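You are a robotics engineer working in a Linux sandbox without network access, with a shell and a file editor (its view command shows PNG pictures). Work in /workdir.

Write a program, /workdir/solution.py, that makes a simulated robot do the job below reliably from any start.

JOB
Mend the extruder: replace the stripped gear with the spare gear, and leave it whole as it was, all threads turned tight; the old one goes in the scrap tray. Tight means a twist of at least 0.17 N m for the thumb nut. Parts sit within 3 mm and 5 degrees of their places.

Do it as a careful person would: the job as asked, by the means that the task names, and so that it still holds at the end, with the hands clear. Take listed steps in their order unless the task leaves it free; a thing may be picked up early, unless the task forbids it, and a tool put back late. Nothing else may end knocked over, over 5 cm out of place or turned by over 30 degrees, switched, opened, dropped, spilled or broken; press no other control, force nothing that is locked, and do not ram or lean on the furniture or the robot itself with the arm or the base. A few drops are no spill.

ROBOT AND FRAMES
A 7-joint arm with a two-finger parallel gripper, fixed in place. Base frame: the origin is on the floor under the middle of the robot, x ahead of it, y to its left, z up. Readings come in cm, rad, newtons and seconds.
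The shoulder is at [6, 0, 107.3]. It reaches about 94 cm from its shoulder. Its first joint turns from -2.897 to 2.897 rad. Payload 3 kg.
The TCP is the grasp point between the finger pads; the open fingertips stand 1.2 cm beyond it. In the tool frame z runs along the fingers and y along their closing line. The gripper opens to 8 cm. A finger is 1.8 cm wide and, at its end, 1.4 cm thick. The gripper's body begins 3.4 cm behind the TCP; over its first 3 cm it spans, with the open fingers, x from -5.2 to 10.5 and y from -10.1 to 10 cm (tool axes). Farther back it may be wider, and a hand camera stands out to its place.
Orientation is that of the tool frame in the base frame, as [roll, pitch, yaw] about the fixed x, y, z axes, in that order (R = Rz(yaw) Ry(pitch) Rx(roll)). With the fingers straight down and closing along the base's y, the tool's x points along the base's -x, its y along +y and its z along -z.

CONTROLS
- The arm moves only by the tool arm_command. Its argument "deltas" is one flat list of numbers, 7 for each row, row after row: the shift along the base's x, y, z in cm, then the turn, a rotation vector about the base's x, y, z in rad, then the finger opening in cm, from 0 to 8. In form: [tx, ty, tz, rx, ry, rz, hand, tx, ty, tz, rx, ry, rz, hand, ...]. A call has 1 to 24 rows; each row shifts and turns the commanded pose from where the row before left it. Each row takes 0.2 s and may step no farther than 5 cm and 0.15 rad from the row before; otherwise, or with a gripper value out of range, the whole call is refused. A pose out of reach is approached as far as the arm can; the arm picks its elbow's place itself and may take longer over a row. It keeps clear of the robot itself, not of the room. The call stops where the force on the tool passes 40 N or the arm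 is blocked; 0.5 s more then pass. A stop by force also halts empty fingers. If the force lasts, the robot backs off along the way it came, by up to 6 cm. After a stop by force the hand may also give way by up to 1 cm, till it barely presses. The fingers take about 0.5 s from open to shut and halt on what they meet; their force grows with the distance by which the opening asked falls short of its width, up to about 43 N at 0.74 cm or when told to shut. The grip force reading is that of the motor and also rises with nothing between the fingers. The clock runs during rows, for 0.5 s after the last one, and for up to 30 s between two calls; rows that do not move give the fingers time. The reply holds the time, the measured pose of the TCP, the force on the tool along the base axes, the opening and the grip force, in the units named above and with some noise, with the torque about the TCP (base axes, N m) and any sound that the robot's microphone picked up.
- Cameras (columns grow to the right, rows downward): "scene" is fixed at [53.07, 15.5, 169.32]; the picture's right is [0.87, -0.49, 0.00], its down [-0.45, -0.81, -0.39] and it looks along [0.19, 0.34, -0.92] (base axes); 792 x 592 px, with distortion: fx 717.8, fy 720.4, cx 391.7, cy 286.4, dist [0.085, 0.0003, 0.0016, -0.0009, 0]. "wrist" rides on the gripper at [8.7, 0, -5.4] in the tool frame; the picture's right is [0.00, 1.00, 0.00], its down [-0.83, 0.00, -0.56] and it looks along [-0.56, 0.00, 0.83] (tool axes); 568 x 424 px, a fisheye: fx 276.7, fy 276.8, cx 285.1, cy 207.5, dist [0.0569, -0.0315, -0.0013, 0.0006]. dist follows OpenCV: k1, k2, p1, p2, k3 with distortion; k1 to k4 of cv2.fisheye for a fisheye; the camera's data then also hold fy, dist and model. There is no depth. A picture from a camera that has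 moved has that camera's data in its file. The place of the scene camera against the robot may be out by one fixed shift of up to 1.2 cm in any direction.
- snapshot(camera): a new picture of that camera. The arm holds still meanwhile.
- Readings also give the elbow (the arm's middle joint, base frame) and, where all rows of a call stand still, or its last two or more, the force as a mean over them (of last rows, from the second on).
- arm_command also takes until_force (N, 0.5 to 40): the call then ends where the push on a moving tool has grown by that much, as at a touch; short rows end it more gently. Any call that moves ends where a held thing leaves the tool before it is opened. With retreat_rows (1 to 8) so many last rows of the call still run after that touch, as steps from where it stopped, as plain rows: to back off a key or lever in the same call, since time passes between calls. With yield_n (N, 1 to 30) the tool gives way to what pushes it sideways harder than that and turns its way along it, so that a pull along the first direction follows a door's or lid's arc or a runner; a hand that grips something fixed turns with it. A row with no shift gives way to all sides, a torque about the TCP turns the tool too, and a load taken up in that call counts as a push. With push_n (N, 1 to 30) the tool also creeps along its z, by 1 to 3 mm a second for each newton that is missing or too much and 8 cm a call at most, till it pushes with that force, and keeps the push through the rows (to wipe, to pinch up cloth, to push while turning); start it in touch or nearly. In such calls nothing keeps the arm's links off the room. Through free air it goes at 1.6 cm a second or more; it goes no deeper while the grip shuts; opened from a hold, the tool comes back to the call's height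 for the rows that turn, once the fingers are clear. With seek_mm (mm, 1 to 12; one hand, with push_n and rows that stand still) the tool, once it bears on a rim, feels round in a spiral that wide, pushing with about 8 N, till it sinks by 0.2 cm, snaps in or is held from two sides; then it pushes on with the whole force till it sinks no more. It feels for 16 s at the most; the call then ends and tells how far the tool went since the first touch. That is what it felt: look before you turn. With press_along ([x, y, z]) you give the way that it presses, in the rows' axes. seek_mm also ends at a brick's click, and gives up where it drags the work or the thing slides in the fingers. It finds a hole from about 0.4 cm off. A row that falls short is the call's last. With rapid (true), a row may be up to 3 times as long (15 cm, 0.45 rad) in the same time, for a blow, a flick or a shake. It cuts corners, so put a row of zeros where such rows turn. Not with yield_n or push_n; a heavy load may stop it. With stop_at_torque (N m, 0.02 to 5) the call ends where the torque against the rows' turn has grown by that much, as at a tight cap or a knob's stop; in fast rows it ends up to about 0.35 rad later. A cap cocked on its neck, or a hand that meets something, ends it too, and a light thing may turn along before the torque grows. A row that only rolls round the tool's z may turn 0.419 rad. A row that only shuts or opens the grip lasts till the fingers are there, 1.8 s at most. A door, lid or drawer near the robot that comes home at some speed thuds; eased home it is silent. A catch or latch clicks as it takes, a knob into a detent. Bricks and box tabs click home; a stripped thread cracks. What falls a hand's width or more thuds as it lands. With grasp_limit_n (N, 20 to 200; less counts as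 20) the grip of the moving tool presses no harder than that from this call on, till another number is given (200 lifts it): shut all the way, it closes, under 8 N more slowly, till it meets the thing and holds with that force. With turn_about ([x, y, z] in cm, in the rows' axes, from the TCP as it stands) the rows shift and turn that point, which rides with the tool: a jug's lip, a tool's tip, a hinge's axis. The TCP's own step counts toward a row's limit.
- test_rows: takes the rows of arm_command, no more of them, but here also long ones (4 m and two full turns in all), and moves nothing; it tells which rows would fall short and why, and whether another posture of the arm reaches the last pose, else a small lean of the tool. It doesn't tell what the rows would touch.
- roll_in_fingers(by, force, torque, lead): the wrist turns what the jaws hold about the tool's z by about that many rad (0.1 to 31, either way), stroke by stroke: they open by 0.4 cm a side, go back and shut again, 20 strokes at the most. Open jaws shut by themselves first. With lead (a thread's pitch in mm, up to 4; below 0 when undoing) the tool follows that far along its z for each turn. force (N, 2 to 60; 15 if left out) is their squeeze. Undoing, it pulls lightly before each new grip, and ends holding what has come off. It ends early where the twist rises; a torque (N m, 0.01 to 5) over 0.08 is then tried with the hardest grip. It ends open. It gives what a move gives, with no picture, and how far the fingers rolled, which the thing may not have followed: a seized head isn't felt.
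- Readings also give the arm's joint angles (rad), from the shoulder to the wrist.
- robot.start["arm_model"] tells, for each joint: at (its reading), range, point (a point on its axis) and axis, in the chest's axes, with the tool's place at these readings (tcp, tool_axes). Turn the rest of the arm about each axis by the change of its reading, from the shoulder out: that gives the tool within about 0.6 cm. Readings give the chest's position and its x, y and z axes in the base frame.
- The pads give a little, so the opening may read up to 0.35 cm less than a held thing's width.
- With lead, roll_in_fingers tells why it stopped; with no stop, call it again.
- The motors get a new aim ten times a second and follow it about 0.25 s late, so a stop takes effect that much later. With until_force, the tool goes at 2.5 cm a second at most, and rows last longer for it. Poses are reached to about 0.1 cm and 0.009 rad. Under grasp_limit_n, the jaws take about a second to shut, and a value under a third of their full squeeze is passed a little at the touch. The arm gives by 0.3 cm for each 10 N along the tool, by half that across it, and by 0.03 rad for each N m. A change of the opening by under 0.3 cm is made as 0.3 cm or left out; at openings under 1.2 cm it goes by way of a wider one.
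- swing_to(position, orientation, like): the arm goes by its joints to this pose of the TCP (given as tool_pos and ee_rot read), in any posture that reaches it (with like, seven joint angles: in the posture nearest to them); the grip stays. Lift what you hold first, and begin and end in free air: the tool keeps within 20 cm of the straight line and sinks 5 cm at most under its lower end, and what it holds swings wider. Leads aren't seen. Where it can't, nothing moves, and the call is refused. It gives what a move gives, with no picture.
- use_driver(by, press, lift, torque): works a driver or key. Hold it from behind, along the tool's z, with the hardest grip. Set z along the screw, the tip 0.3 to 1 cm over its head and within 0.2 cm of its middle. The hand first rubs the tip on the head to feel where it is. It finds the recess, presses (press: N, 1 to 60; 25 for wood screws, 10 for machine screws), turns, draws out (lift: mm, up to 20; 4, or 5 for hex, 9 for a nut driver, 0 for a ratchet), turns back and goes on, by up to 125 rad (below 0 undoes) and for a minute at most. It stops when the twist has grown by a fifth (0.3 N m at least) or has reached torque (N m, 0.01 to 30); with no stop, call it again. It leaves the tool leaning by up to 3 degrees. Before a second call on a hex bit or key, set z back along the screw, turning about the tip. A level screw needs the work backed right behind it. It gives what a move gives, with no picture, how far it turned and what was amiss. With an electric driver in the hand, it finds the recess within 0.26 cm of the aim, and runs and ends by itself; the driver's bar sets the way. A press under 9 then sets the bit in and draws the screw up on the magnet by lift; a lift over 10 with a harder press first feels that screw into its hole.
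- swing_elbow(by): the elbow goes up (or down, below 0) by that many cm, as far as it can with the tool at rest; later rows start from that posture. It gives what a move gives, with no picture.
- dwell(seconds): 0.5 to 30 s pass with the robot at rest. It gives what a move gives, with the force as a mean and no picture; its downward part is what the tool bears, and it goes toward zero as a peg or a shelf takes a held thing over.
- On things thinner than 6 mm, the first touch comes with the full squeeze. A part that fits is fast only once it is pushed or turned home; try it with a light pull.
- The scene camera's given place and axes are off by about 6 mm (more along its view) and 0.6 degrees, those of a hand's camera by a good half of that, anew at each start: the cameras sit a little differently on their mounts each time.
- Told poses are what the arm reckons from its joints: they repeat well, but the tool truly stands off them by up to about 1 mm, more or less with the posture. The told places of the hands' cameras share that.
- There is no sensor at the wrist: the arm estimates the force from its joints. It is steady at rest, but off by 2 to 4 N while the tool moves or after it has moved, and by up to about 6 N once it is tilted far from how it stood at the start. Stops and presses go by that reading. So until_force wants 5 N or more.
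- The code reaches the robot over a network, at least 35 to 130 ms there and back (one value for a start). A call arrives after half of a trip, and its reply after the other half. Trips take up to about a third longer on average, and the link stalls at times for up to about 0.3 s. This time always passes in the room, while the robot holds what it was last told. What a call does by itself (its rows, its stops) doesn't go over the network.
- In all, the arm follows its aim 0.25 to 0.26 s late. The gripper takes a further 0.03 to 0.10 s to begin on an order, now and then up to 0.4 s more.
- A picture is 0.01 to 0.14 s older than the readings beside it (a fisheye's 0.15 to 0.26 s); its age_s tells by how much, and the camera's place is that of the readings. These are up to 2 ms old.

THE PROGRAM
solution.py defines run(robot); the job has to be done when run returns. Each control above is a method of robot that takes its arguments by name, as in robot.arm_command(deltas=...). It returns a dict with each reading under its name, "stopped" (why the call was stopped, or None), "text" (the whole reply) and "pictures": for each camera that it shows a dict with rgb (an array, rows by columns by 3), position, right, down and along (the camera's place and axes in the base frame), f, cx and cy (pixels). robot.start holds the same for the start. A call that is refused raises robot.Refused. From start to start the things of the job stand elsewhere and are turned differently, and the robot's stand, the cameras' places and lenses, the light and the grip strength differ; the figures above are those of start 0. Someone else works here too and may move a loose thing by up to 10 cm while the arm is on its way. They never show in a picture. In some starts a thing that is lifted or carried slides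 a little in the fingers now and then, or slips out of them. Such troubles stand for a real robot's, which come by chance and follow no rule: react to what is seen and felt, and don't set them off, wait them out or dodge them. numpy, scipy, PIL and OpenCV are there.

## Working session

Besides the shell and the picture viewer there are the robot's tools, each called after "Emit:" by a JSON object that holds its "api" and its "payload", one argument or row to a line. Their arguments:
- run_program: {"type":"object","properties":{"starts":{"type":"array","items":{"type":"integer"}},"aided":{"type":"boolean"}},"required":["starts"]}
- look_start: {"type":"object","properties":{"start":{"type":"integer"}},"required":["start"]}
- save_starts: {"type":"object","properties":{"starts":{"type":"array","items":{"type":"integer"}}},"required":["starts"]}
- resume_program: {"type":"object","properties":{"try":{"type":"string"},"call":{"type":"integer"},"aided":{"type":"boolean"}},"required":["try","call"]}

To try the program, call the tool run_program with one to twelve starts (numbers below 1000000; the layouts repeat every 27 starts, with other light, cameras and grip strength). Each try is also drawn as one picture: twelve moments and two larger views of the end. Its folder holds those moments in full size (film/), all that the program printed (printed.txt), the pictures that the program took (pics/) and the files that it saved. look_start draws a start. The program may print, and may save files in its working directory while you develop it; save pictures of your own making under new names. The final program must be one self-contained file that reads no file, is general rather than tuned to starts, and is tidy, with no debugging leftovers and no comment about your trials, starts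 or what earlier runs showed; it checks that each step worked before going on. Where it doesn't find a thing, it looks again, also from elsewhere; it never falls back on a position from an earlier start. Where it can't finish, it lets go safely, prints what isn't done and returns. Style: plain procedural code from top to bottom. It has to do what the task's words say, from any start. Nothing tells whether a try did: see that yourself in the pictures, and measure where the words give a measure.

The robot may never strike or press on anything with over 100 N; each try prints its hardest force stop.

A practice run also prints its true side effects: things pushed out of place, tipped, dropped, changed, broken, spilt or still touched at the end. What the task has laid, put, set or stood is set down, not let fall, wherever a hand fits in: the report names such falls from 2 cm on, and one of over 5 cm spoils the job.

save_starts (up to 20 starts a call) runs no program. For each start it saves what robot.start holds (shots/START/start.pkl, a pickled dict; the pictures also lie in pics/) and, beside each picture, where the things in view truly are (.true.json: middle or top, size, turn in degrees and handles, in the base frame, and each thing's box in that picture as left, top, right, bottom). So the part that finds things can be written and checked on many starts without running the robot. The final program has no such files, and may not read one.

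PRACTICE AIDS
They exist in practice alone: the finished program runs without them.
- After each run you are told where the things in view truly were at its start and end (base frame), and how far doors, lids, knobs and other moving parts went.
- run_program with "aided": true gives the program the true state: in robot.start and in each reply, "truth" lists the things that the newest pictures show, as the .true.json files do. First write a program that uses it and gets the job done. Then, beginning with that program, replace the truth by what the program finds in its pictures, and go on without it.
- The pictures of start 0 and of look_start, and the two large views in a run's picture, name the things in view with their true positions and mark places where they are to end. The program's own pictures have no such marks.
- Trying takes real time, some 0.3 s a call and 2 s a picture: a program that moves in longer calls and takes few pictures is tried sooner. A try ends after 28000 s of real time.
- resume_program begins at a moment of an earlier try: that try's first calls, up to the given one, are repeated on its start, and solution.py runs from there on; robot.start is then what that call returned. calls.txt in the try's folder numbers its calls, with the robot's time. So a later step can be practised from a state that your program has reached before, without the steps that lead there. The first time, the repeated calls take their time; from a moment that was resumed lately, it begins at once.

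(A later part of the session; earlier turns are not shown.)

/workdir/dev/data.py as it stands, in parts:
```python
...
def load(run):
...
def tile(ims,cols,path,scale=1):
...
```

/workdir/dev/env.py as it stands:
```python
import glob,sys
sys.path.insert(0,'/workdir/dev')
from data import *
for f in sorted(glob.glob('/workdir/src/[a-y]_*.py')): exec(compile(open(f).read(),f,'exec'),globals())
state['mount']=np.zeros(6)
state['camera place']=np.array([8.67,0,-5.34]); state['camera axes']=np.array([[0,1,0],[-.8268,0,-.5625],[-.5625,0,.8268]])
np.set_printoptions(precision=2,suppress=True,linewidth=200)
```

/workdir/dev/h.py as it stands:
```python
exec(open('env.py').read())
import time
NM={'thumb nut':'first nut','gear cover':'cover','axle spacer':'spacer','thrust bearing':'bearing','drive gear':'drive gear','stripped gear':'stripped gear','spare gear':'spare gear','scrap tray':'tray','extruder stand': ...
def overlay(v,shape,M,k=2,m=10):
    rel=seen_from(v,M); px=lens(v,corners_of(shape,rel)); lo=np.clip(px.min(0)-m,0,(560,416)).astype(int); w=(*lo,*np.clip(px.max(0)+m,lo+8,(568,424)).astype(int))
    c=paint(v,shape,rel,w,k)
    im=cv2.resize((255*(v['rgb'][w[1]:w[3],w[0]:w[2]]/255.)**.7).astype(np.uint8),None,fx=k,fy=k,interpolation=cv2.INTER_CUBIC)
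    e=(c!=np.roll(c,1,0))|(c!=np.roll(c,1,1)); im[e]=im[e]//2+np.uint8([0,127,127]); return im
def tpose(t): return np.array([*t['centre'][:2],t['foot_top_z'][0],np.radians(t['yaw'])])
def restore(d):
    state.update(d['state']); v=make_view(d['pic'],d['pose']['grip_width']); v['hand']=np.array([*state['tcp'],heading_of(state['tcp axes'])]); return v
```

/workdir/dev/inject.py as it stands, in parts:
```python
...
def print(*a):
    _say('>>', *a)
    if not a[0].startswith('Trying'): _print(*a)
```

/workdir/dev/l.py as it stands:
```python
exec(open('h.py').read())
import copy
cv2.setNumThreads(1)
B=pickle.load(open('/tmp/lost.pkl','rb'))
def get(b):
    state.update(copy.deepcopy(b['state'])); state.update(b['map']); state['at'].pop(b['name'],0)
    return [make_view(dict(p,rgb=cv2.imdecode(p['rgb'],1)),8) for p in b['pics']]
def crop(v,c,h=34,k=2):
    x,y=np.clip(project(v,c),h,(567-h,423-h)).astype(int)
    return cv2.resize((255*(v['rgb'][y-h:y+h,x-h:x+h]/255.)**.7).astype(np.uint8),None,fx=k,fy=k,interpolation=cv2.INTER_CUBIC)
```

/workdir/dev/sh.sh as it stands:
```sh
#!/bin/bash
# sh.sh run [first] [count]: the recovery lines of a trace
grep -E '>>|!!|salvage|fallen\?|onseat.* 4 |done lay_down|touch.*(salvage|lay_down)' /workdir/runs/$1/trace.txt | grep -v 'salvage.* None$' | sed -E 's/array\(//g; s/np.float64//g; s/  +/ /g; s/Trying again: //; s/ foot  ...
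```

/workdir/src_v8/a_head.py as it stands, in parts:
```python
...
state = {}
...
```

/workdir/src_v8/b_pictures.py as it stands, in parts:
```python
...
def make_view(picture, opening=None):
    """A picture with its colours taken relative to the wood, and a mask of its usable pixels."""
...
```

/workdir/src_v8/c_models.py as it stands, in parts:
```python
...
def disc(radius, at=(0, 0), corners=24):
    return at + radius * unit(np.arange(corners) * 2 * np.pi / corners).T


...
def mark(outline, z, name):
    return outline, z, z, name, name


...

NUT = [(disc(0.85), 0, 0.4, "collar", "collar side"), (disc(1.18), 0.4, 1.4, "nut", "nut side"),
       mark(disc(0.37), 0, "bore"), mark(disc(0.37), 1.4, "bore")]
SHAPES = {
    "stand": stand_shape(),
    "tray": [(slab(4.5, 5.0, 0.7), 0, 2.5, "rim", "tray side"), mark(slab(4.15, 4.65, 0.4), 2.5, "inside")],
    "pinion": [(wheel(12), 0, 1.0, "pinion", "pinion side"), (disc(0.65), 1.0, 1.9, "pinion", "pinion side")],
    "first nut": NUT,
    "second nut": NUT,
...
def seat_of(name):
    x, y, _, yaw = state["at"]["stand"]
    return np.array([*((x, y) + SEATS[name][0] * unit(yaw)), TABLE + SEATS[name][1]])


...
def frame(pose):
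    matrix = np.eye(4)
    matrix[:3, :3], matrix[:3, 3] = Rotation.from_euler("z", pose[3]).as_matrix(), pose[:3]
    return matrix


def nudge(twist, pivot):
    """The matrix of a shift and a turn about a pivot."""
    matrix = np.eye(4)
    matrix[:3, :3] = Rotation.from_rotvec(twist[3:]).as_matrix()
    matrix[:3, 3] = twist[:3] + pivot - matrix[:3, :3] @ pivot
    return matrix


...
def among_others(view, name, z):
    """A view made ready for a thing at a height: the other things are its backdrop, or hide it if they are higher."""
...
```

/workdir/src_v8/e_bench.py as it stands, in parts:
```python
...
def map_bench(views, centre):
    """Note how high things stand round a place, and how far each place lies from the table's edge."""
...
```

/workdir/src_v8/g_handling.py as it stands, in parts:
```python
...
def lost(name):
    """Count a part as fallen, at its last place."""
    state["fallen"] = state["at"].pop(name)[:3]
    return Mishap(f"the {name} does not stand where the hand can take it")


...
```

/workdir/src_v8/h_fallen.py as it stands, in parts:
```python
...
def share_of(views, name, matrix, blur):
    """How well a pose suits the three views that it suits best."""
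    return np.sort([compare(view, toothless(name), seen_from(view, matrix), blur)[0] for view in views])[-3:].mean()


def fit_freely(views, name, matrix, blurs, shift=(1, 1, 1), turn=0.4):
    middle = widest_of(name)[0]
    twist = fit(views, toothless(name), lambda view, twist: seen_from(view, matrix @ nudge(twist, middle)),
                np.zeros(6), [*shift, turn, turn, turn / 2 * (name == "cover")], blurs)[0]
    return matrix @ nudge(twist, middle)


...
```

```bash
cd /workdir/dev && export OMP_NUM_THREADS=1 OPENBLAS_NUM_THREADS=1 && cat > mk2.py <<'EOF'
# collect look_round sets of runs with truth -> /tmp/sets.pkl
exec(open('h.py').read())
import re
RN={v:k for k,v in NM.items()}; RN['second nut']='thumb nut'
B=[]
for run in sys.argv[2:]:
    tr=open(f'/workdir/runs/{run}/trace.txt').read()
    L=pickle.load(open(f'/workdir/runs/{run}/log.pkl','rb'))
    D=load(run); first=[d for d in D if 'get_to_know' in d['tag']][-10:]
    st=[d for d in D if '/find' in d['tag']][0]['state']; state.update(st); state['at']=dict(st['at'])
    map_bench([make_view(d['pic'],8) for d in first],st['at']['stand']); MAP=dict(grid=state['grid'],heights=state['heights'])
    seen=set()
    for m in re.finditer(r'^(\d+) \d+s fallen\? (\D+) \[',tr,re.M):
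        i=int(m[1]); n=m[2]
        if i in seen: continue
        seen.add(i)
        P=[r for t,r in L[:i+1] if r.get('pictures') and 'look_round' in t][-4:]
        st=P[0]['state']; T={}
        for r in P:
            for q in r.get('truth',[]):
                if 'centre' in q: T[q['name'],tuple(q['centre'])]=q
        C=[q for (k,_),q in T.items() if k==RN[n]]
        if 'nut' in n:
            other='second nut' if n=='first nut' else 'first nut'; state.update(st)
            o=seat_of(other)[:2] if other in st['fitted'] else st['at'].get(other,seat_of(other))[:2]
            C=[q for q in sorted(C,key=lambda q:-np.linalg.norm(q['centre'][:2]-o)) if np.linalg.norm(q['centre'][:2]-o)>1.5]
        B.append(dict(run=run,i=i,name=n,at=np.array(st['fallen']),pics=[r['pictures']['wrist'] for r in P],state=st,map=MAP,true=C[0] if C else None,all=list(T.values())))
pickle.dump(B,open(sys.argv[1],'wb')); print(len(B))
for k,b in enumerate(B): print(k,b['run'][9:],b['i'],b['name'],b['true'] and (b['true']['centre'],b['true']['tilt']),end=' | ')
EOF
python3 mk2.py /tmp/sets.pkl $(cd ../runs; ls -d 026_*) | cut -c1-7000
```

```text
199
0 136 87 first nut ([43.3, 63.9, 76.7], 0) | 1 136 117 first nut ([44.5, 66.0, 76.7], 0) | 2 136 172 second nut ([47.9, 39.8, 76.7], 0) | 3 136 204 second nut ([72.4, 33.1, 76.7], 0) | 4 136 233 second nut ([72.9, 30.8, 77.2], 90) | 5 136 266 second nut ([72.7, 30.2, 76.7], 0) | 6 136 290 second nut ([68.4, 28.8, 76.7], 180) | 7 136 323 second nut ([72.0, 30.2, 77.2], 90) | 8 136 354 second nut ([73.3, 30.5, 76.7], 0) | 9 136 385 second nut ([72.3, 30.5, 77.2], 90) | 10 136 418 second nut ([72.9, 30.3, 76.7], 0) | 11 136 449 second nut ([72.2, 30.2, 77.2], 90) | 12 136 482 second nut ([72.9, 29.8, 76.7], 0) | 13 136 513 second nut ([72.2, 30.4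, 77.2], 90) | 14 139 88 first nut ([45.2, 53.4, 76.7], 0) | 15 139 118 first nut ([38.1, 56.4, 76.7], 0) | 16 139 176 second nut ([66.0, 49.2, 76.7], 0) | 17 139 207 second nut ([65.0, 37.0, 76.7], 0) | 18 139 303 drive gear ([44.9, 61.5, 77.2], 180) | 19 139 313 drive gear ([44.9, 61.5, 77.2], 180) | 20 139 365 drive gear None | 21 141 252 drive gear ([51.0, 41.0, 77.2], 0) | 22 141 284 drive gear ([56.0, 32.4, 77.2], 0) | 23 141 409 bearing ([48.6, 57.8, 76.4], 180) | 24 141 419 bearing ([48.6, 57.8, 76.4], 180) | 25 141 452 bearing ([55.0, 32.4, 76.4], 180) | 26 141 516 bearing None | 27 141 526 bearing None | 28 141 558 bearing ([55.1, 32.5, 76.4], 180) | 29 141 593 bearing ([58.3, 31.5, 76.4], 180) | 30 141 662 spacer ([69.0, 28.0, 76.6], 90) | 31 141 672 spacer ([69.0, 28.0, 76.6], 90) | 32 142 88 first nut ([57.6, 50.9, 76.7], 0) | 33 142 121 first nut ([60.9, 50.2, 76.7], 0) | 34 142 173 second nut ([65.2, 33.0, 76.7], 0) | 35 142 206 second nut ([72.7, 28.2, 77.2], 90) | 36 142 239 second nut ([73.6, 28.0, 76.7], 0) | 37 142 272 second nut ([73.9, 28.9, 77.2], 90) | 38 142 305 second nut ([73.6, 28.1, 76.7], 0) | 39 142 403 drive gear ([63.9, 28.9, 77.2], 0) | 40 142 432 drive gear ([67.9, 27.0, 77.2], 0) | 41 142 495 spare gear ([50.7, 50.7, 77.0], 0) | 42 142 505 spare gear ([50.7, 50.7, 77.0], 0) | 43 142 536 spare gear ([71.9, 33.6, 77.0], 0) | 44 142 575 spare gear ([71.9, 33.6, 77.0], 0) | 45 142 604 spare gear ([71.9, 35.5, 77.0], 0) | 46 142 645 spare gear ([71.9, 35.5, 77.0], 0) | 47 142 675 spare gear ([71.9, 35.5, 77.0], 0) | 48 142 801 spacer ([69.0, 34.7, 76.6], 90) | 49 142 811 spacer ([69.0, 34.7, 76.6], 90) | 50 142 844 spacer ([67.1, 31.6, 76.6], 90) | 51 142 877 spacer ([66.1, 27.0, 76.6], 90) | 52 142 901 spacer ([61.4, 31.7, 76.6], 90) | 53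 142 911 spacer ([61.4, 31.7, 76.6], 90) | 54 142 944 spacer ([66.7, 25.8, 76.7], 180) | 55 142 974 spacer ([75.9, 15.0, 76.6], 90) | 56 142 984 spacer ([75.9, 15.0, 76.6], 90) | 57 142 1017 spacer ([66.9, 27.2, 76.6], 90) | 58 142 1050 spacer ([67.7, 31.0, 76.6], 90) | 59 142 1083 spacer ([67.3, 26.8, 76.6], 90) | 60 142 1116 spacer ([66.7, 25.9, 76.7], 180) | 61 142 1146 spacer ([64.3, 35.9, 76.6], 90) | 62 142 1156 spacer ([64.3, 35.9, 76.6], 90) | 63 142 1189 spacer ([69.9, 32.5, 76.6], 90) | 64 142 1220 spacer ([66.2, 26.3, 76.7], 0) | 65 142 1382 first nut ([49.7, 46.7, 82.3], 0) | 66 142 1412 first nut ([52.0, 59.1, 76.7], 0) | 67 144 247 drive gear ([48.6, 47.9, 77.2], 0) | 68 144 274 drive gear ([48.7, 48.0, 77.2], 0) | 69 144 401 spare gear ([61.3, 45.9, 77.0], 0) | 70 144 430 spare gear ([64.5, 42.2, 77.0], 0) | 71 144 459 spare gear ([64.5, 42.2, 77.0], 0) | 72 144 486 spare gear ([64.5, 42.1, 77.0], 0) | 73 144 528 spare gear ([64.5, 42.1, 77.0], 0) | 74 144 557 spare gear ([64.5, 42.2, 77.0], 0) | 75 144 661 bearing ([62.6, 53.0, 76.4], 0) | 76 144 691 bearing ([65.7, 43.0, 76.4], 0) | 77 144 752 spacer ([46.7, 48.1, 76.7], 0) | 78 144 782 spacer ([50.5, 44.0, 76.7], 0) | 79 144 847 spacer None | 80 144 866 spacer None | 81 144 885 spacer None | 82 144 904 spacer None | 83 144 923 spacer None | 84 144 942 spacer None | 85 144 961 spacer None | 86 144 981 spacer None | 87 145 87 first nut ([60.6, 50.4, 78.1], 90) | 88 145 97 first nut ([60.6, 50.4, 78.1], 90) | 89 145 107 first nut ([60.6, 50.4, 78.1], 90) | 90 145 126 first nut ([60.6, 50.4, 78.1], 90) | 91 145 136 first nut ([60.6, 50.4, 78.1], 90) | 92 145 152 first nut ([60.6, 50.4, 78.1], 90) | 93 145 162 first nut ([60.6, 50.4, 78.1], 90) | 94 147 86 first nut ([50.5, 65.9, 76.7], 0) | 95 147 96 first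 nut ([50.5, 65.9, 76.7], 0) | 96 147 128 first nut ([46.0, 44.2, 76.7], 0) | 97 147 182 second nut ([73.4, 38.8, 76.7], 0) | 98 147 206 second nut ([66.4, 34.4, 76.7], 0) | 99 147 216 second nut ([66.4, 34.4, 76.7], 0) | 100 147 248 second nut ([77.5, 22.3, 76.7], 0) | 101 147 279 second nut ([77.4, 22.8, 77.2], 90) | 102 147 310 second nut ([77.7, 22.4, 76.7], 180) | 103 147 341 second nut ([77.9, 22.9, 77.2], 90) | 104 147 372 second nut ([77.5, 22.4, 76.7], 0) | 105 147 403 second nut ([78.3, 22.9, 77.2], 90) | 106 147 436 second nut ([77.8, 22.3, 76.7], 0) | 107 150 231 bearing ([39.0, 52.0, 76.4], 0) | 108 150 264 bearing ([25.7, 58.0, 76.4], 0) | 109 150 314 stripped gear ([38.5, 56.3, 77.0], 0) | 110 150 324 stripped gear ([38.5, 56.3, 77.0], 0) | 111 150 347 stripped gear ([38.9, 56.5, 77.0], 0) | 112 150 379 stripped gear ([45.3, 38.1, 77.0], 0) | 113 150 443 stripped gear ([45.3, 38.1, 77.0], 0) | 114 150 473 stripped gear ([45.4, 38.2, 77.0], 0) | 115 150 537 stripped gear ([45.4, 38.2, 77.0], 0) | 116 150 567 stripped gear ([45.4, 38.3, 77.0], 0) | 117 150 631 stripped gear ([45.4, 38.3, 77.0], 0) | 118 150 660 stripped gear ([45.4, 38.2, 77.0], 0) | 119 150 724 stripped gear ([45.4, 38.2, 77.0], 0) | 120 150 753 stripped gear ([45.4, 38.2, 77.0], 0) | 121 150 813 stripped gear ([45.4, 38.2, 77.0], 0) | 122 150 842 stripped gear ([45.4, 38.3, 77.0], 0) | 123 150 906 stripped gear ([45.4, 38.3, 77.0], 0) | 124 150 937 stripped gear ([45.4, 38.1, 77.0], 0) | 125 150 1021 spare gear ([46.2, 44.9, 77.0], 0) | 126 150 1050 spare gear ([48.4, 36.1, 77.6], 15) | 127 150 1075 spare gear ([48.2, 35.7, 77.5], 15) | 128 150 1106 spare gear ([48.6, 36.1, 77.5], 14) | 129 150 1137 spare gear ([48.5, 36.1, 77.5], 15) | 130 150 1168 spare gear ([48.6, 36.1, 77.5], 14) | 131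 150 1199 spare gear ([48.5, 36.1, 77.5], 15) | 132 150 1230 spare gear ([48.6, 36.0, 77.5], 14) | 133 150 1261 spare gear ([48.5, 36.0, 77.5], 14) | 134 150 1292 spare gear ([48.5, 36.1, 77.5], 15) | 135 151 211 spacer ([54.9, 37.7, 82.3], 0) | 136 151 239 spacer ([48.4, 28.9, 76.7], 0) | 137 151 337 stripped gear ([62.2, 23.2, 77.0], 0) | 138 151 366 stripped gear ([78.5, 11.9, 77.0], 0) | 139 151 425 stripped gear ([78.5, 11.9, 77.0], 0) | 140 151 454 stripped gear ([78.5, 12.0, 77.0], 0) | 141 151 518 stripped gear ([78.5, 12.0, 77.0], 0) | 142 151 547 stripped gear ([78.6, 12.0, 77.0], 0) | 143 151 611 stripped gear ([78.6, 12.0, 77.0], 0) | 144 151 640 stripped gear ([78.5, 11.9, 77.0], 0) | 145 151 704 stripped gear ([78.5, 11.9, 77.0], 0) | 146 151 733 stripped gear ([78.6, 12.0, 77.0], 0) | 147 151 797 stripped gear ([78.6, 12.0, 77.0], 0) | 148 151 827 stripped gear ([78.5, 12.0, 77.0], 0) | 149 151 891 stripped gear ([78.5
```

```bash
cd /workdir/dev && export OMP_NUM_THREADS=1 OPENBLAS_NUM_THREADS=1 && sed -i "s#^B=pickle.load(open('/tmp/lost.pkl','rb'))#import os; B=pickle.load(open(os.environ.get('SETS','/tmp/sets.pkl'),'rb'))#" l.py && cat > t21.py <<'EOF'
exec(open('l.py').read())
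ims=[]
for k in map(int,sys.argv[1:]):
    b=B[k]; V=get(b); c=np.array(b['true']['centre'])
    for v in V:
        im=crop(v,c,30,3); cv2.putText(im,'%d t%d'%(k,b['true']['tilt']),(2,12),0,.45,(0,255,0)); ims.append(im)
tile(ims,8,'/tmp/a.jpg')
EOF
python3 t21.py 1 2 3 5 6 4 100 101 102 103
```

```text
(no output)
```

View /tmp/a.jpg

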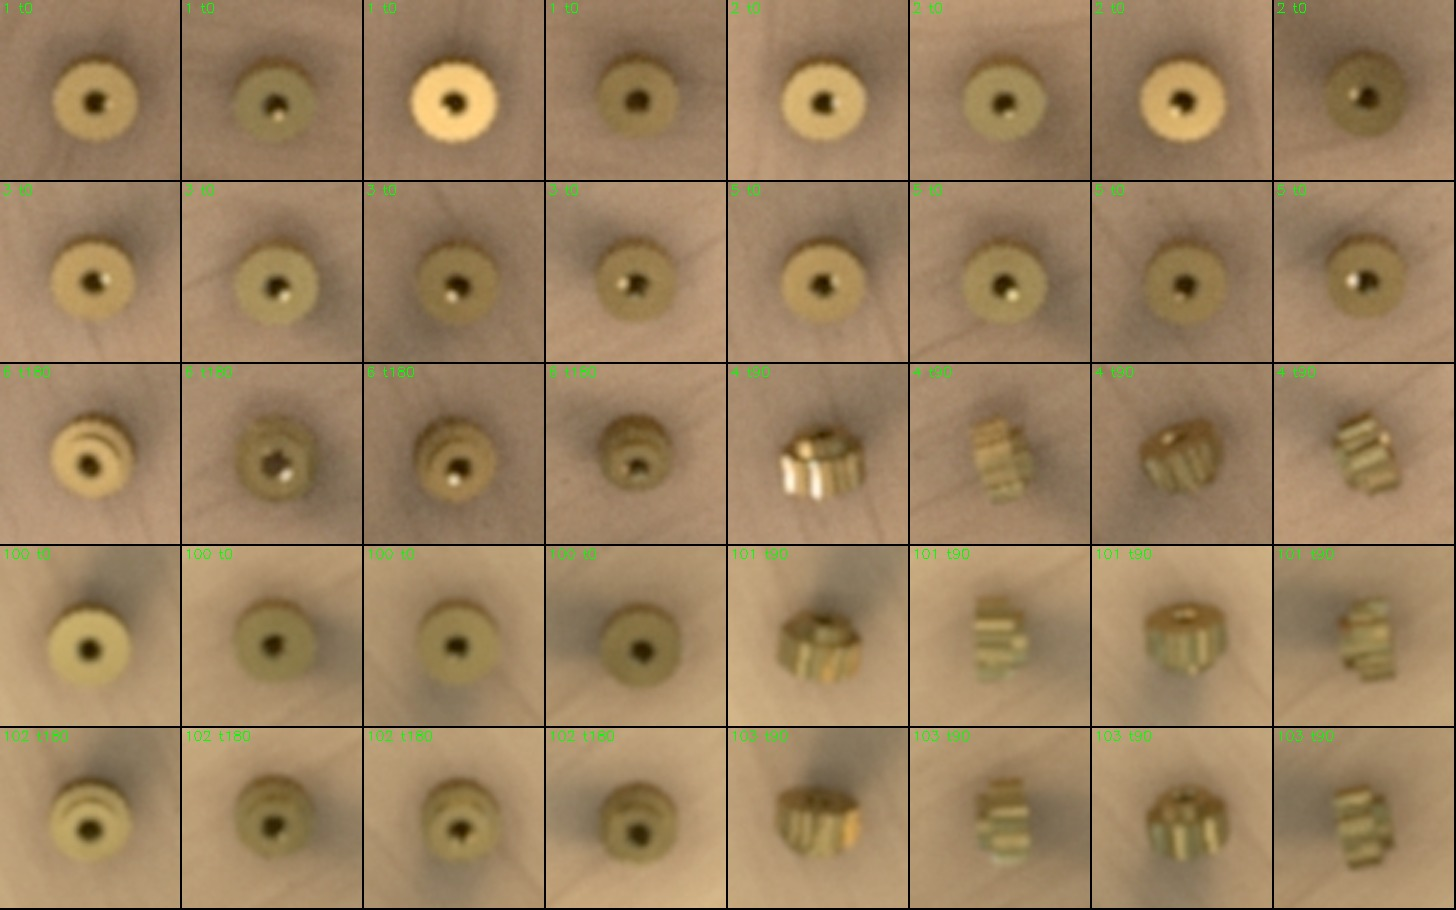

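```bash
cd /workdir/dev && export OMP_NUM_THREADS=1 OPENBLAS_NUM_THREADS=1 && cat > t22.py <<'EOF'
exec(open('l.py').read())
N2=[(disc(0.85), 0, 0.4, "nut", "nut side"), (disc(1.18), 0.4, 1.4, "nut", "nut side"), mark(disc(0.37), 0, "bore"), mark(disc(0.37), 1.4, "bore")]
for k,b in enumerate(B):
    t=b['true']; n=b['name']
    if not t or 'nut' not in n or 20<t['tilt']<160 or k%2!=int(sys.argv[1]) or t['centre'][2]>83: continue
    V=get(b); state['fitted'].pop(n,0); c=np.array(t['centre']); V=[among_others(v,n,c[2]) for v in V]
    out=[]
    for sh in (NUT,N2):
        SHAPES[n]=sh; r=[]
        for fl in (0,np.pi):
            M=frame((*c[:2],c[2]-.7,0))@nudge(np.array([0,0,0,0,fl,0]),np.array([0,0,.7]))
            M=fit_freely(V,n,M,(3.5,2,2,1.2),(1,1,0),0)
            r.append([share_of(V,n,M,bl) for bl in (2,1.2)])
        out.append(r[0]); out.append(np.subtract(*r))
    print(k,t['tilt'],*[np.round(100*np.array(o)).astype(int) for o in out])
EOF
(python3 t22.py 0 > /tmp/o0 & python3 t22.py 1 > /tmp/o1; wait); sort -n /tmp/o0 /tmp/o1 | paste - - ; (SETS=/tmp/lost.pkl python3 t22.py 0 > /tmp/o0 & SETS=/tmp/lost.pkl python3 t22.py 1 > /tmp/o1; wait); sort -n /tmp/o0 /tmp/o1 | paste - -
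```

```text
0 0 [96 91] [3 9] [96 91] [ 7 18]	1 0 [96 93] [ 6 14] [96 93] [10 26]
2 0 [95 90] [ 5 11] [95 90] [ 9 21]	3 0 [91 79] [1 0] [91 79] [5 9]
5 0 [92 83] [2 4] [92 83] [ 6 13]	6 180 [78 58] [-14 -23] [78 58] [-11 -21]
8 0 [90 77] [1 1] [90 77] [5 9]	10 0 [91 79] [1 1] [91 79] [ 5 11]
12 0 [91 79] [2 3] [91 79] [ 6 12]	14 0 [96 90] [ 5 12] [96 90] [10 22]
15 0 [96 90] [ 6 13] [96 90] [10 24]	16 0 [96 89] [ 7 15] [96 89] [11 25]
17 0 [94 85] [5 8] [94 85] [ 9 18]	32 0 [96 90] [3 9] [96 90] [ 7 17]
33 0 [96 91] [ 4 12] [96 91] [ 8 21]	34 0 [92 81] [1 4] [92 81] [ 5 13]
36 0 [91 80] [1 2] [91 80] [ 5 10]	38 0 [90 78] [0 3] [90 78] [ 4 10]
65 0 [93 81] [19 29] [93 81] [24 37]	66 0 [96 93] [ 4 11] [96 93] [ 8 19]
94 0 [95 90] [ 4 15] [95 90] [ 8 23]	95 0 [97 93] [ 7 15] [97 93] [12 27]
96 0 [96 91] [4 8] [96 91] [ 8 18]	97 0 [94 89] [ 3 10] [94 89] [ 8 20]
98 0 [91 88] [3 8] [91 88] [ 9 21]	99 0 [93 88] [3 6] [93 88] [ 7 16]
100 0 [92 86] [0 1] [92 86] [ 4 10]	102 180 [80 62] [-13 -23] [80 62] [-10 -20]
104 0 [91 84] [0 1] [91 84] [ 5 10]	106 0 [92 85] [-1 -2] [92 85] [3 8]
163 0 [86 69] [1 1] [86 69] [6 8]	166 0 [90 79] [3 7] [90 79] [ 8 16]
176 0 [90 80] [4 9] [90 80] [ 9 18]	177 0 [90 80] [3 6] [90 80] [ 8 17]
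178 0 [92 83] [ 6 11] [92 83] [11 21]	179 0 [90 80] [3 5] [90 80] [ 7 15]
180 0 [96 92] [ 4 10] [96 92] [ 8 20]	181 0 [96 93] [ 5 12] [96 93] [ 9 22]
182 0 [93 88] [ 4 10] [93 88] [ 7 19]	183 0 [96 90] [3 8] [96 90] [ 8 17]
1 0 [93 87] [ 3 10] [93 87] [ 7 19]	9 0 [92 81] [ 6 12] [92 81] [10 22]
26 0 [95 88] [ 7 12] [95 88] [11 24]	27 0 [92 83] [3 7] [92 83] [ 7 15]
37 0 [94 88] [10 20] [94 88] [12 28]	38 0 [96 91] [ 4 10] [96 91] [10 22]
48 0 [95 89] [ 7 14] [95 89] [12 25]	49 0 [96 91] [ 6 10] [96 91] [10 21]
57 0 [93 87] [4 9] [93 87] [ 8 18]	69 0 [87 72] [ 5 14] [87 72] [10 21]
78 180 [47 32] [-12 -10] [47 32] [-6 -7]	79 180 [45 37] [-10  -6] [45 37] [-4 -4]
80 0 [95 88] [ 8 19] [95 88] [11 26]	88 0 [91 85] [ 4 15] [91 85] [ 9 18]
98 0 [93 86] [ 5 11] [93 86] [11 21]	99 0 [94 89] [ 6 14] [94 89] [11 24]
100 0 [55 60] [-7  8] [55 60] [-7  8]	101 0 [89 87] [ 8 13] [89 87] [ 8 13]
```

```bash
cd /workdir/dev && export OMP_NUM_THREADS=1 OPENBLAS_NUM_THREADS=1 && python3 - <<'EOF'
import pickle
A=pickle.load(open('/tmp/sets.pkl','rb')); L=pickle.load(open('/tmp/lost.pkl','rb'))
pickle.dump(A+L,open('/tmp/all.pkl','wb')); print(len(A),len(L))
print([ (k,b['run'][9:],b['name'],b['true'] and b['true']['tilt']) for k,b in enumerate(A) if k>148])
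EOF
sed -i "s#/tmp/sets.pkl#/tmp/all.pkl#" l.py; python3 t21.py 109 112 138 126 127 87 88 20 18 19
```

```text
199 107
[(149, '151', 'stripped gear', 0), (150, '151', 'stripped gear', 0), (151, '151', 'stripped gear', 0), (152, '151', 'stripped gear', 0), (153, '151', 'spare gear', 0), (154, '151', 'spare gear', 0), (155, '151', 'bearing', 0), (156, '151', 'bearing', 0), (157, '151', 'bearing', 0), (158, '151', 'bearing', 0), (159, '151', 'bearing', 0), (160, '151', 'bearing', 0), (161, '151', 'bearing', 0), (162, '151', 'bearing', 0), (163, '154', 'second nut', 0), (164, '154', 'second nut', 90), (165, '154', 'second nut', 90), (166, '154', 'second nut', 0), (167, '154', 'cover', 0), (168, '154', 'cover', 0), (169, '154', 'cover', 0), (170, '154', 'spacer', 0), (171, '154', 'spacer', 0), (172, '154', 'cover', 0), (173, '154', 'cover', 0), (174, '154', 'cover', 9), (175, '154', 'cover', 0), (176, '154', 'first nut', 0), (177, '154', 'first nut', 0), (178, '154', 'first nut', 0), (179, '154', 'first nut', 0), (180, '218', 'first nut', 0), (181, '218', 'first nut', 0), (182, '218', 'second nut', 0), (183, '218', 'second nut', 0), (184, '218', 'cover', 180), (185, '218', 'cover', 180), (186, '218', 'cover', None), (187, '218', 'drive gear', None), (188, '218', 'drive gear', None), (189, '218', 'drive gear', None), (190, '218', 'drive gear', None), (191, '218', 'bearing', None), (192, '218', 'bearing', None), (193, '218', 'spacer', None), (194, '218', 'spacer', None), (195, '218', 'spacer', None), (196, '218', 'spacer', None), (197, '218', 'spacer', None), (198, '218', 'spacer', None)]Traceback (most recent call last):
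  File "/workdir/dev/t21.py", line 4, in <module>
    b=B[k]; V=get(b); c=np.array(b['true']['centre'])
                                 ~~~~~~~~~^^^^^^^^^^
TypeError: 'NoneType' object is not subscriptable
```

View /tmp/a.jpg

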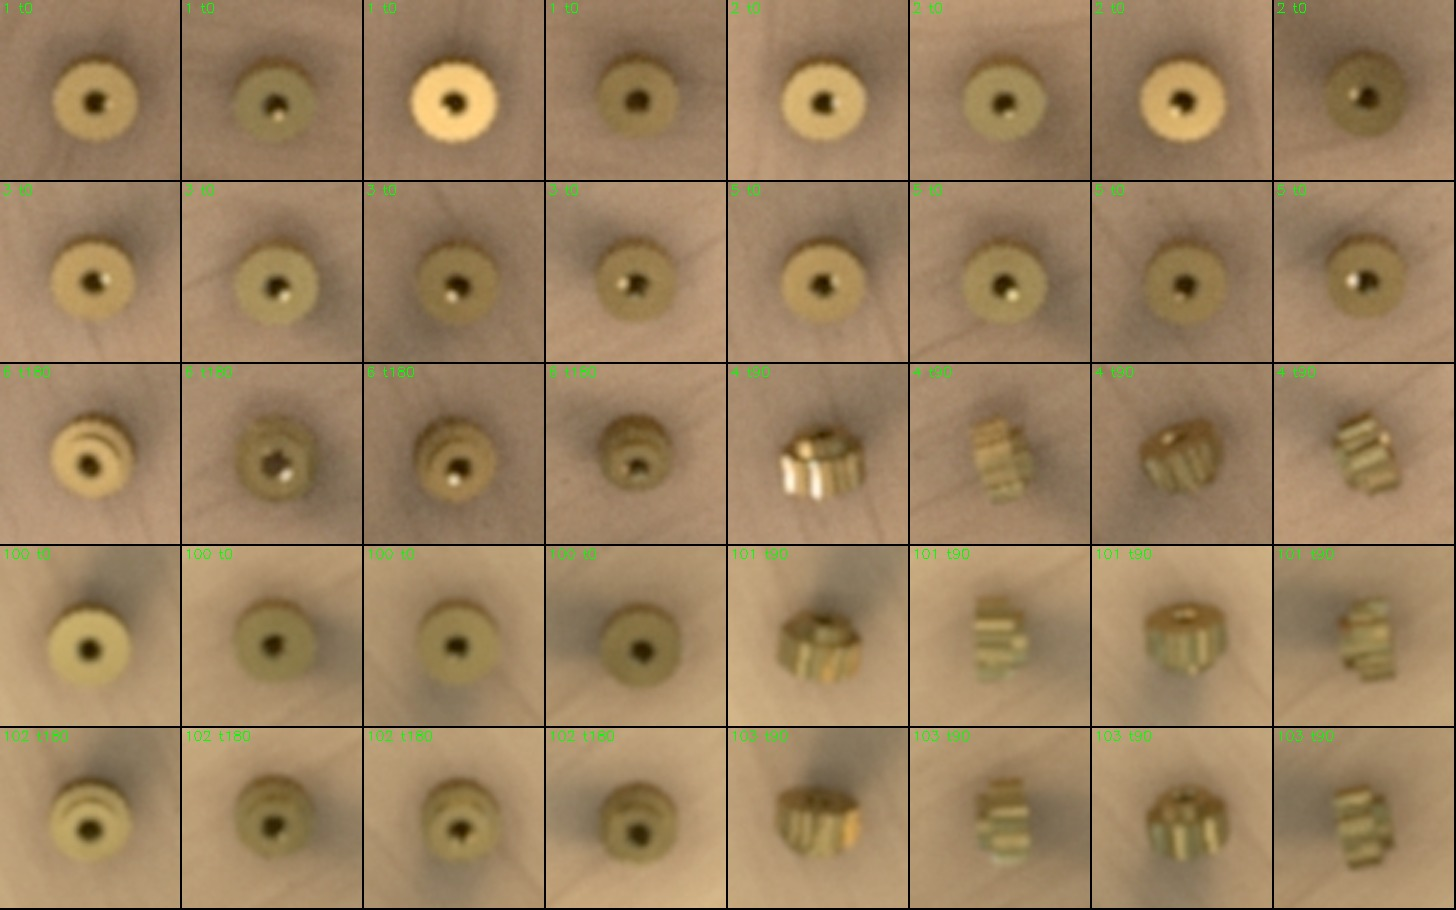

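```bash
cd /workdir/dev && export OMP_NUM_THREADS=1 OPENBLAS_NUM_THREADS=1 && python3 t21.py 109 112 138 126 127 87 18 48 && cd .. && dev/sh.sh 026_start150 58 22; dev/sh.sh 026_start142 1 200 | grep -E "spare|spacer" | cut -c1-130 | head -50
```

```text
926 1756s touch get_rid_of_stripped_gear/retrieve/lay_down/feel_for_table goal 77.83 [45.34 37.62 78.75] [-1.3, 1.4, 0.5]
928 1759s done lay_down stripped gear [45.27 37.54 91.02] 
937 1776s fallen? stripped gear [45.3 38.1 76.8 0. ] -> [45.4 38. 76.6] tilt 4 share 0.64 TRUE [45.4, 38.1, 77.0] tilt 0
991 1861s >> the stripped gear does not stand where the hand can take it.
991 1861s >> Going on, although the same step went wrong again and again.
1009 1887s !! put_on:spare gear/over_seat/travel/move None {'heard': 'thud'}
1010 1890s >> INJECT spare gear [ 16.1 -10.7] z 91.0
1010 1890s >> slip.
1021 1907s fallen? spare gear [46.1 44.8 76.8 0. ] -> [46.2 44.7 76.5] tilt 0 share 0.89 TRUE [46.2, 44.9, 77.0] tilt 0
1021 1907s salvage spare gear 0.4 ([46.2, 44.7, 78.5]), [3.01, 0. , 3.4 , 1. ]))
1039 1948s touch retrieve/lay_down/feel_for_table goal 77.71 [48.31 36.09 79.42] [-1.4, 2.1, 1.5]
1041 1950s done lay_down spare gear [48.31 36.06 91.04] 
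1050 1967s fallen? spare gear [48.3 36.1 76.8 0. ] -> [48.3 36.1 77. ] tilt 14 share 0.84 TRUE [48.4, 36.1, 77.6] tilt 15
1050 1967s salvage spare gear 0.4 ([48.3, 36. , 79.1]), [5.76, 0.15, 3.4 , 1. ]))
1064 1999s !! retrieve/lay_down/travel/move stopped in row 16: the held thing left the tool;  {'heard': 'thud'}
1064 2003s >> the spare gear slipped from the fingers.
1075 2022s fallen? spare gear [48.3 35.5 77.8 0. ] -> [48.1 35.7 77. ] tilt 13 share 0.84 TRUE [48.2, 35.7, 77.5] tilt 15
1075 2022s salvage spare gear 0.4 ([48.1, 35.6, 79.1]), [5.5 , 0.15, 3.4 , 1. ]))
1095 2070s touch retrieve/lay_down/feel_for_table goal 77.75 [48.39 35.68 79.31] [0.5, 0.8, -0.9]
1097 2073s done lay_down spare gear [48.28 35.63 91. ] 
1106 2090s fallen? spare gear [48.3 36.1 76.8 0. ] -> [48.4 36.1 77. ] tilt 13 share 0.82 TRUE [48.6, 36.1, 77.5] tilt 14
1106 2090s salvage spare gear 0.4 ([48.5, 36. , 79.1]), [5.76, 0.15, 3.4 , 1. ]))
483 982s >> INJECT spare gear [0.9 2.6] z 91.0
495 1002s onseat spare gear 4 None share -0.15 TRUE [50.7, 50.7, 77.0] tilt 0
495 1002s fallen? spare gear [51. 51. 76.8 0. ] -> [50.8 50.7 76.5] tilt 1 share 0.86 TRUE [50.7, 50.7, 77.0] tilt 0
505 1025s onseat spare gear 4 None share -0.41 TRUE [50.7, 50.7, 77.0] tilt 0
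505 1025s fallen? spare gear [50.8 50.7 76.8 0. ] -> [50.7 50.7 76.6] tilt 2 share 0.89 TRUE [50.7, 50.7, 77.0] tilt 0
505 1025s salvage spare gear 0.4 ([50.9, 51. , 78.7]), [4.19, 0.3 , 3.4 , 1. ]))
527 1075s done lay_down spare gear [71.8 33.18 90.98] 
536 1092s fallen? spare gear [71.9 33.9 76.8 0. ] -> [71.9 33.7 76.5] tilt 1 share 0.89 TRUE [71.9, 33.6, 77.0] tilt 0
565 1138s >> the spare gear does not stand where the hand can take it.
575 1159s fallen? spare gear [71.9 33.7 76.8 0. ] -> [71.9 33.7 76.5] tilt 0 share 0.91 TRUE [71.9, 33.6, 77.0] tilt 0
575 1159s salvage spare gear 0.4 ([71.9, 33.7, 78.5]), [2.23, 0. , 3.4 , 1. ]))
595 1203s done lay_down spare gear [71.88 35.55 90.98] 
604 1219s fallen? spare gear [71.9 35.5 76.8 0. ] -> [71.9 35.6 76.5] tilt 0 share 0.89 TRUE [71.9, 35.5, 77.0] tilt 0
635 1268s >> the spare gear does not stand where the hand can take it.
645 1287s fallen? spare gear [71.9 35.6 76.8 0. ] -> [71.9 35.6 76.5] tilt 1 share 0.89 TRUE [71.9, 35.5, 77.0] tilt 0
645 1287s salvage spare gear 0.4 ([71.9, 35.5, 78.5]), [5.89, 0. , 3.4 , 1. ]))
666 1334s done lay_down spare gear [71.79 35.5 90.97] 
675 1349s fallen? spare gear [71.9 35.5 76.8 0. ] -> [71.9 35.6 76.5] tilt 1 share 0.89 TRUE [71.9, 35.5, 77.0] tilt 0
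788 1538s !! put_on:spacer/over_seat/travel/move None {'heard': 'thud'}
789 1540s >> INJECT spacer [-0.8 -0. ] z 91.0
801 1561s onseat spacer 4 None share -0.05 TRUE [69.0, 34.7, 76.6] tilt 90
801 1561s fallen? spacer [67.5 35.5 77.8 0. ] -> [69.2 34.7 76.8] tilt 9 share 0.68 TRUE [69.0, 34.7, 76.6] tilt 90
811 1583s fallen? spacer [68.9 34.8 76.8 0. ] -> [69. 34.8 76.7] tilt 91 share 0.92 TRUE [69.0, 34.7, 76.6] tilt 90
811 1583s salvage spacer 0.4 ([69.4, 34.6, 77.6]), [2.88, 0.4 , 2.8 , 1. ]))
834 1627s done lay_down spacer [69.03 30.71 90.93] 
844 1646s fallen? spacer [67. 31.8 76.8 0. ] -> [67. 31.7 76.7] tilt 94 share 0.91 TRUE [67.1, 31.6, 76.6] tilt 90
844 1646s salvage spacer 0.4 ([67.4, 31.5, 77.8]), [2.75, 0.4 , 2.8 , 1. ]))
867 1692s done lay_down spacer [66.63 26.46 91.02] 
877 1710s fallen? spacer [66. 27.1 76.8 0. ] -> [66.1 27.1 76.7] tilt 92 share 0.94 TRUE [66.1, 27.0, 76.6] tilt 90
877 1710s salvage spacer 0.4 ([66.2, 26.7, 77.6]), [1.83, 0.4 , 2.8 , 1. ]))
888 1730s >> the fingers did not get hold of the spacer.
901 1756s fallen? spacer [61.5 31.8 76.8 0. ] -> [61.3 31.8 76.7] tilt 92 share 0.94 TRUE [61.4, 31.7, 76.6] tilt 90
911 1777s fallen? spacer [61.5 31.7 76.8 0. ] -> [61.3 31.8 76.7] tilt 89 share 0.93 TRUE [61.4, 31.7, 76.6] tilt 90
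911 1777s salvage spacer 0.4 ([61.5, 31.4, 77.6]), [1.96, 0.4 , 2.8 , 1. ]))
934 1824s done lay_down spacer [66.34 26.13 91.02] 
944 1843s fallen? spacer [66.5 25.9 76.8 0. ] -> [66.7 25.8 76.7] tilt 1 share 0.95 TRUE [66.7, 25.8, 76.7] tilt 180
962 1872s !! put_on:spacer/over_seat/travel/move None {'heard': 'thud'}
963 1874s >> INJECT spacer [15. -6.9] z 91.0
974 1892s fallen? spacer [76.1 15.2 76.8 0. ] -> [75.9 15. 77. ] tilt 151 share 0.77 TRUE [75.9, 15.0, 76.6] tilt 90
984 1914s fallen? spacer [76.1 15.2 76.8 0. ] -> [75.9 15.1 76.7] tilt 92 share 0.93 TRUE [75.9, 15.0, 76.6] tilt 90
984 1914s salvage spacer 0.4 ([75.7, 14.7, 77.6]), [1.05, 0.4 , 2.8 , 1. ]))
1007 1963s done lay_down spacer [66.58 26.49 90.92] 
1017 1981s fallen? spacer [66.8 27.1 76.8 0. ] -> [66.9 27.3 76.7] tilt 90 share 0.94 TRUE [66.9, 27.2, 76.6] tilt 90
1017 1981s salvage spacer 0.4 ([67.1, 26.8, 77.6]), [1.96, 0.4 , 2.8 , 1. ]))
1040 2026s done lay_down spacer [68.98 30.7 91. ] 
1050 2045s fallen? spacer [67.8 31. 76.8 0. ] -> [67.7 31. 76.7] tilt 93 share 0.92 TRUE [67.7, 31.0, 76.6] tilt 90
1050 2045s salvage spacer 0.4 ([68.1, 30.9, 77.6]), [2.88, 0.4 , 2.8 , 1. ]))
1073 2091s done lay_down spacer [66.58 26.44 91.02] 
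1083 2109s fallen? spacer [67.2 26.8 76.8 0. ] -> [67.3 26.9 76.7] tilt 90 share 0.93 TRUE [67.3, 26.8, 76.6] tilt 90
1083 2109s salvage spacer 0.4 ([67.3, 26.4, 77.6]), [1.57, 0.4 , 2.8 , 1. ]))
```

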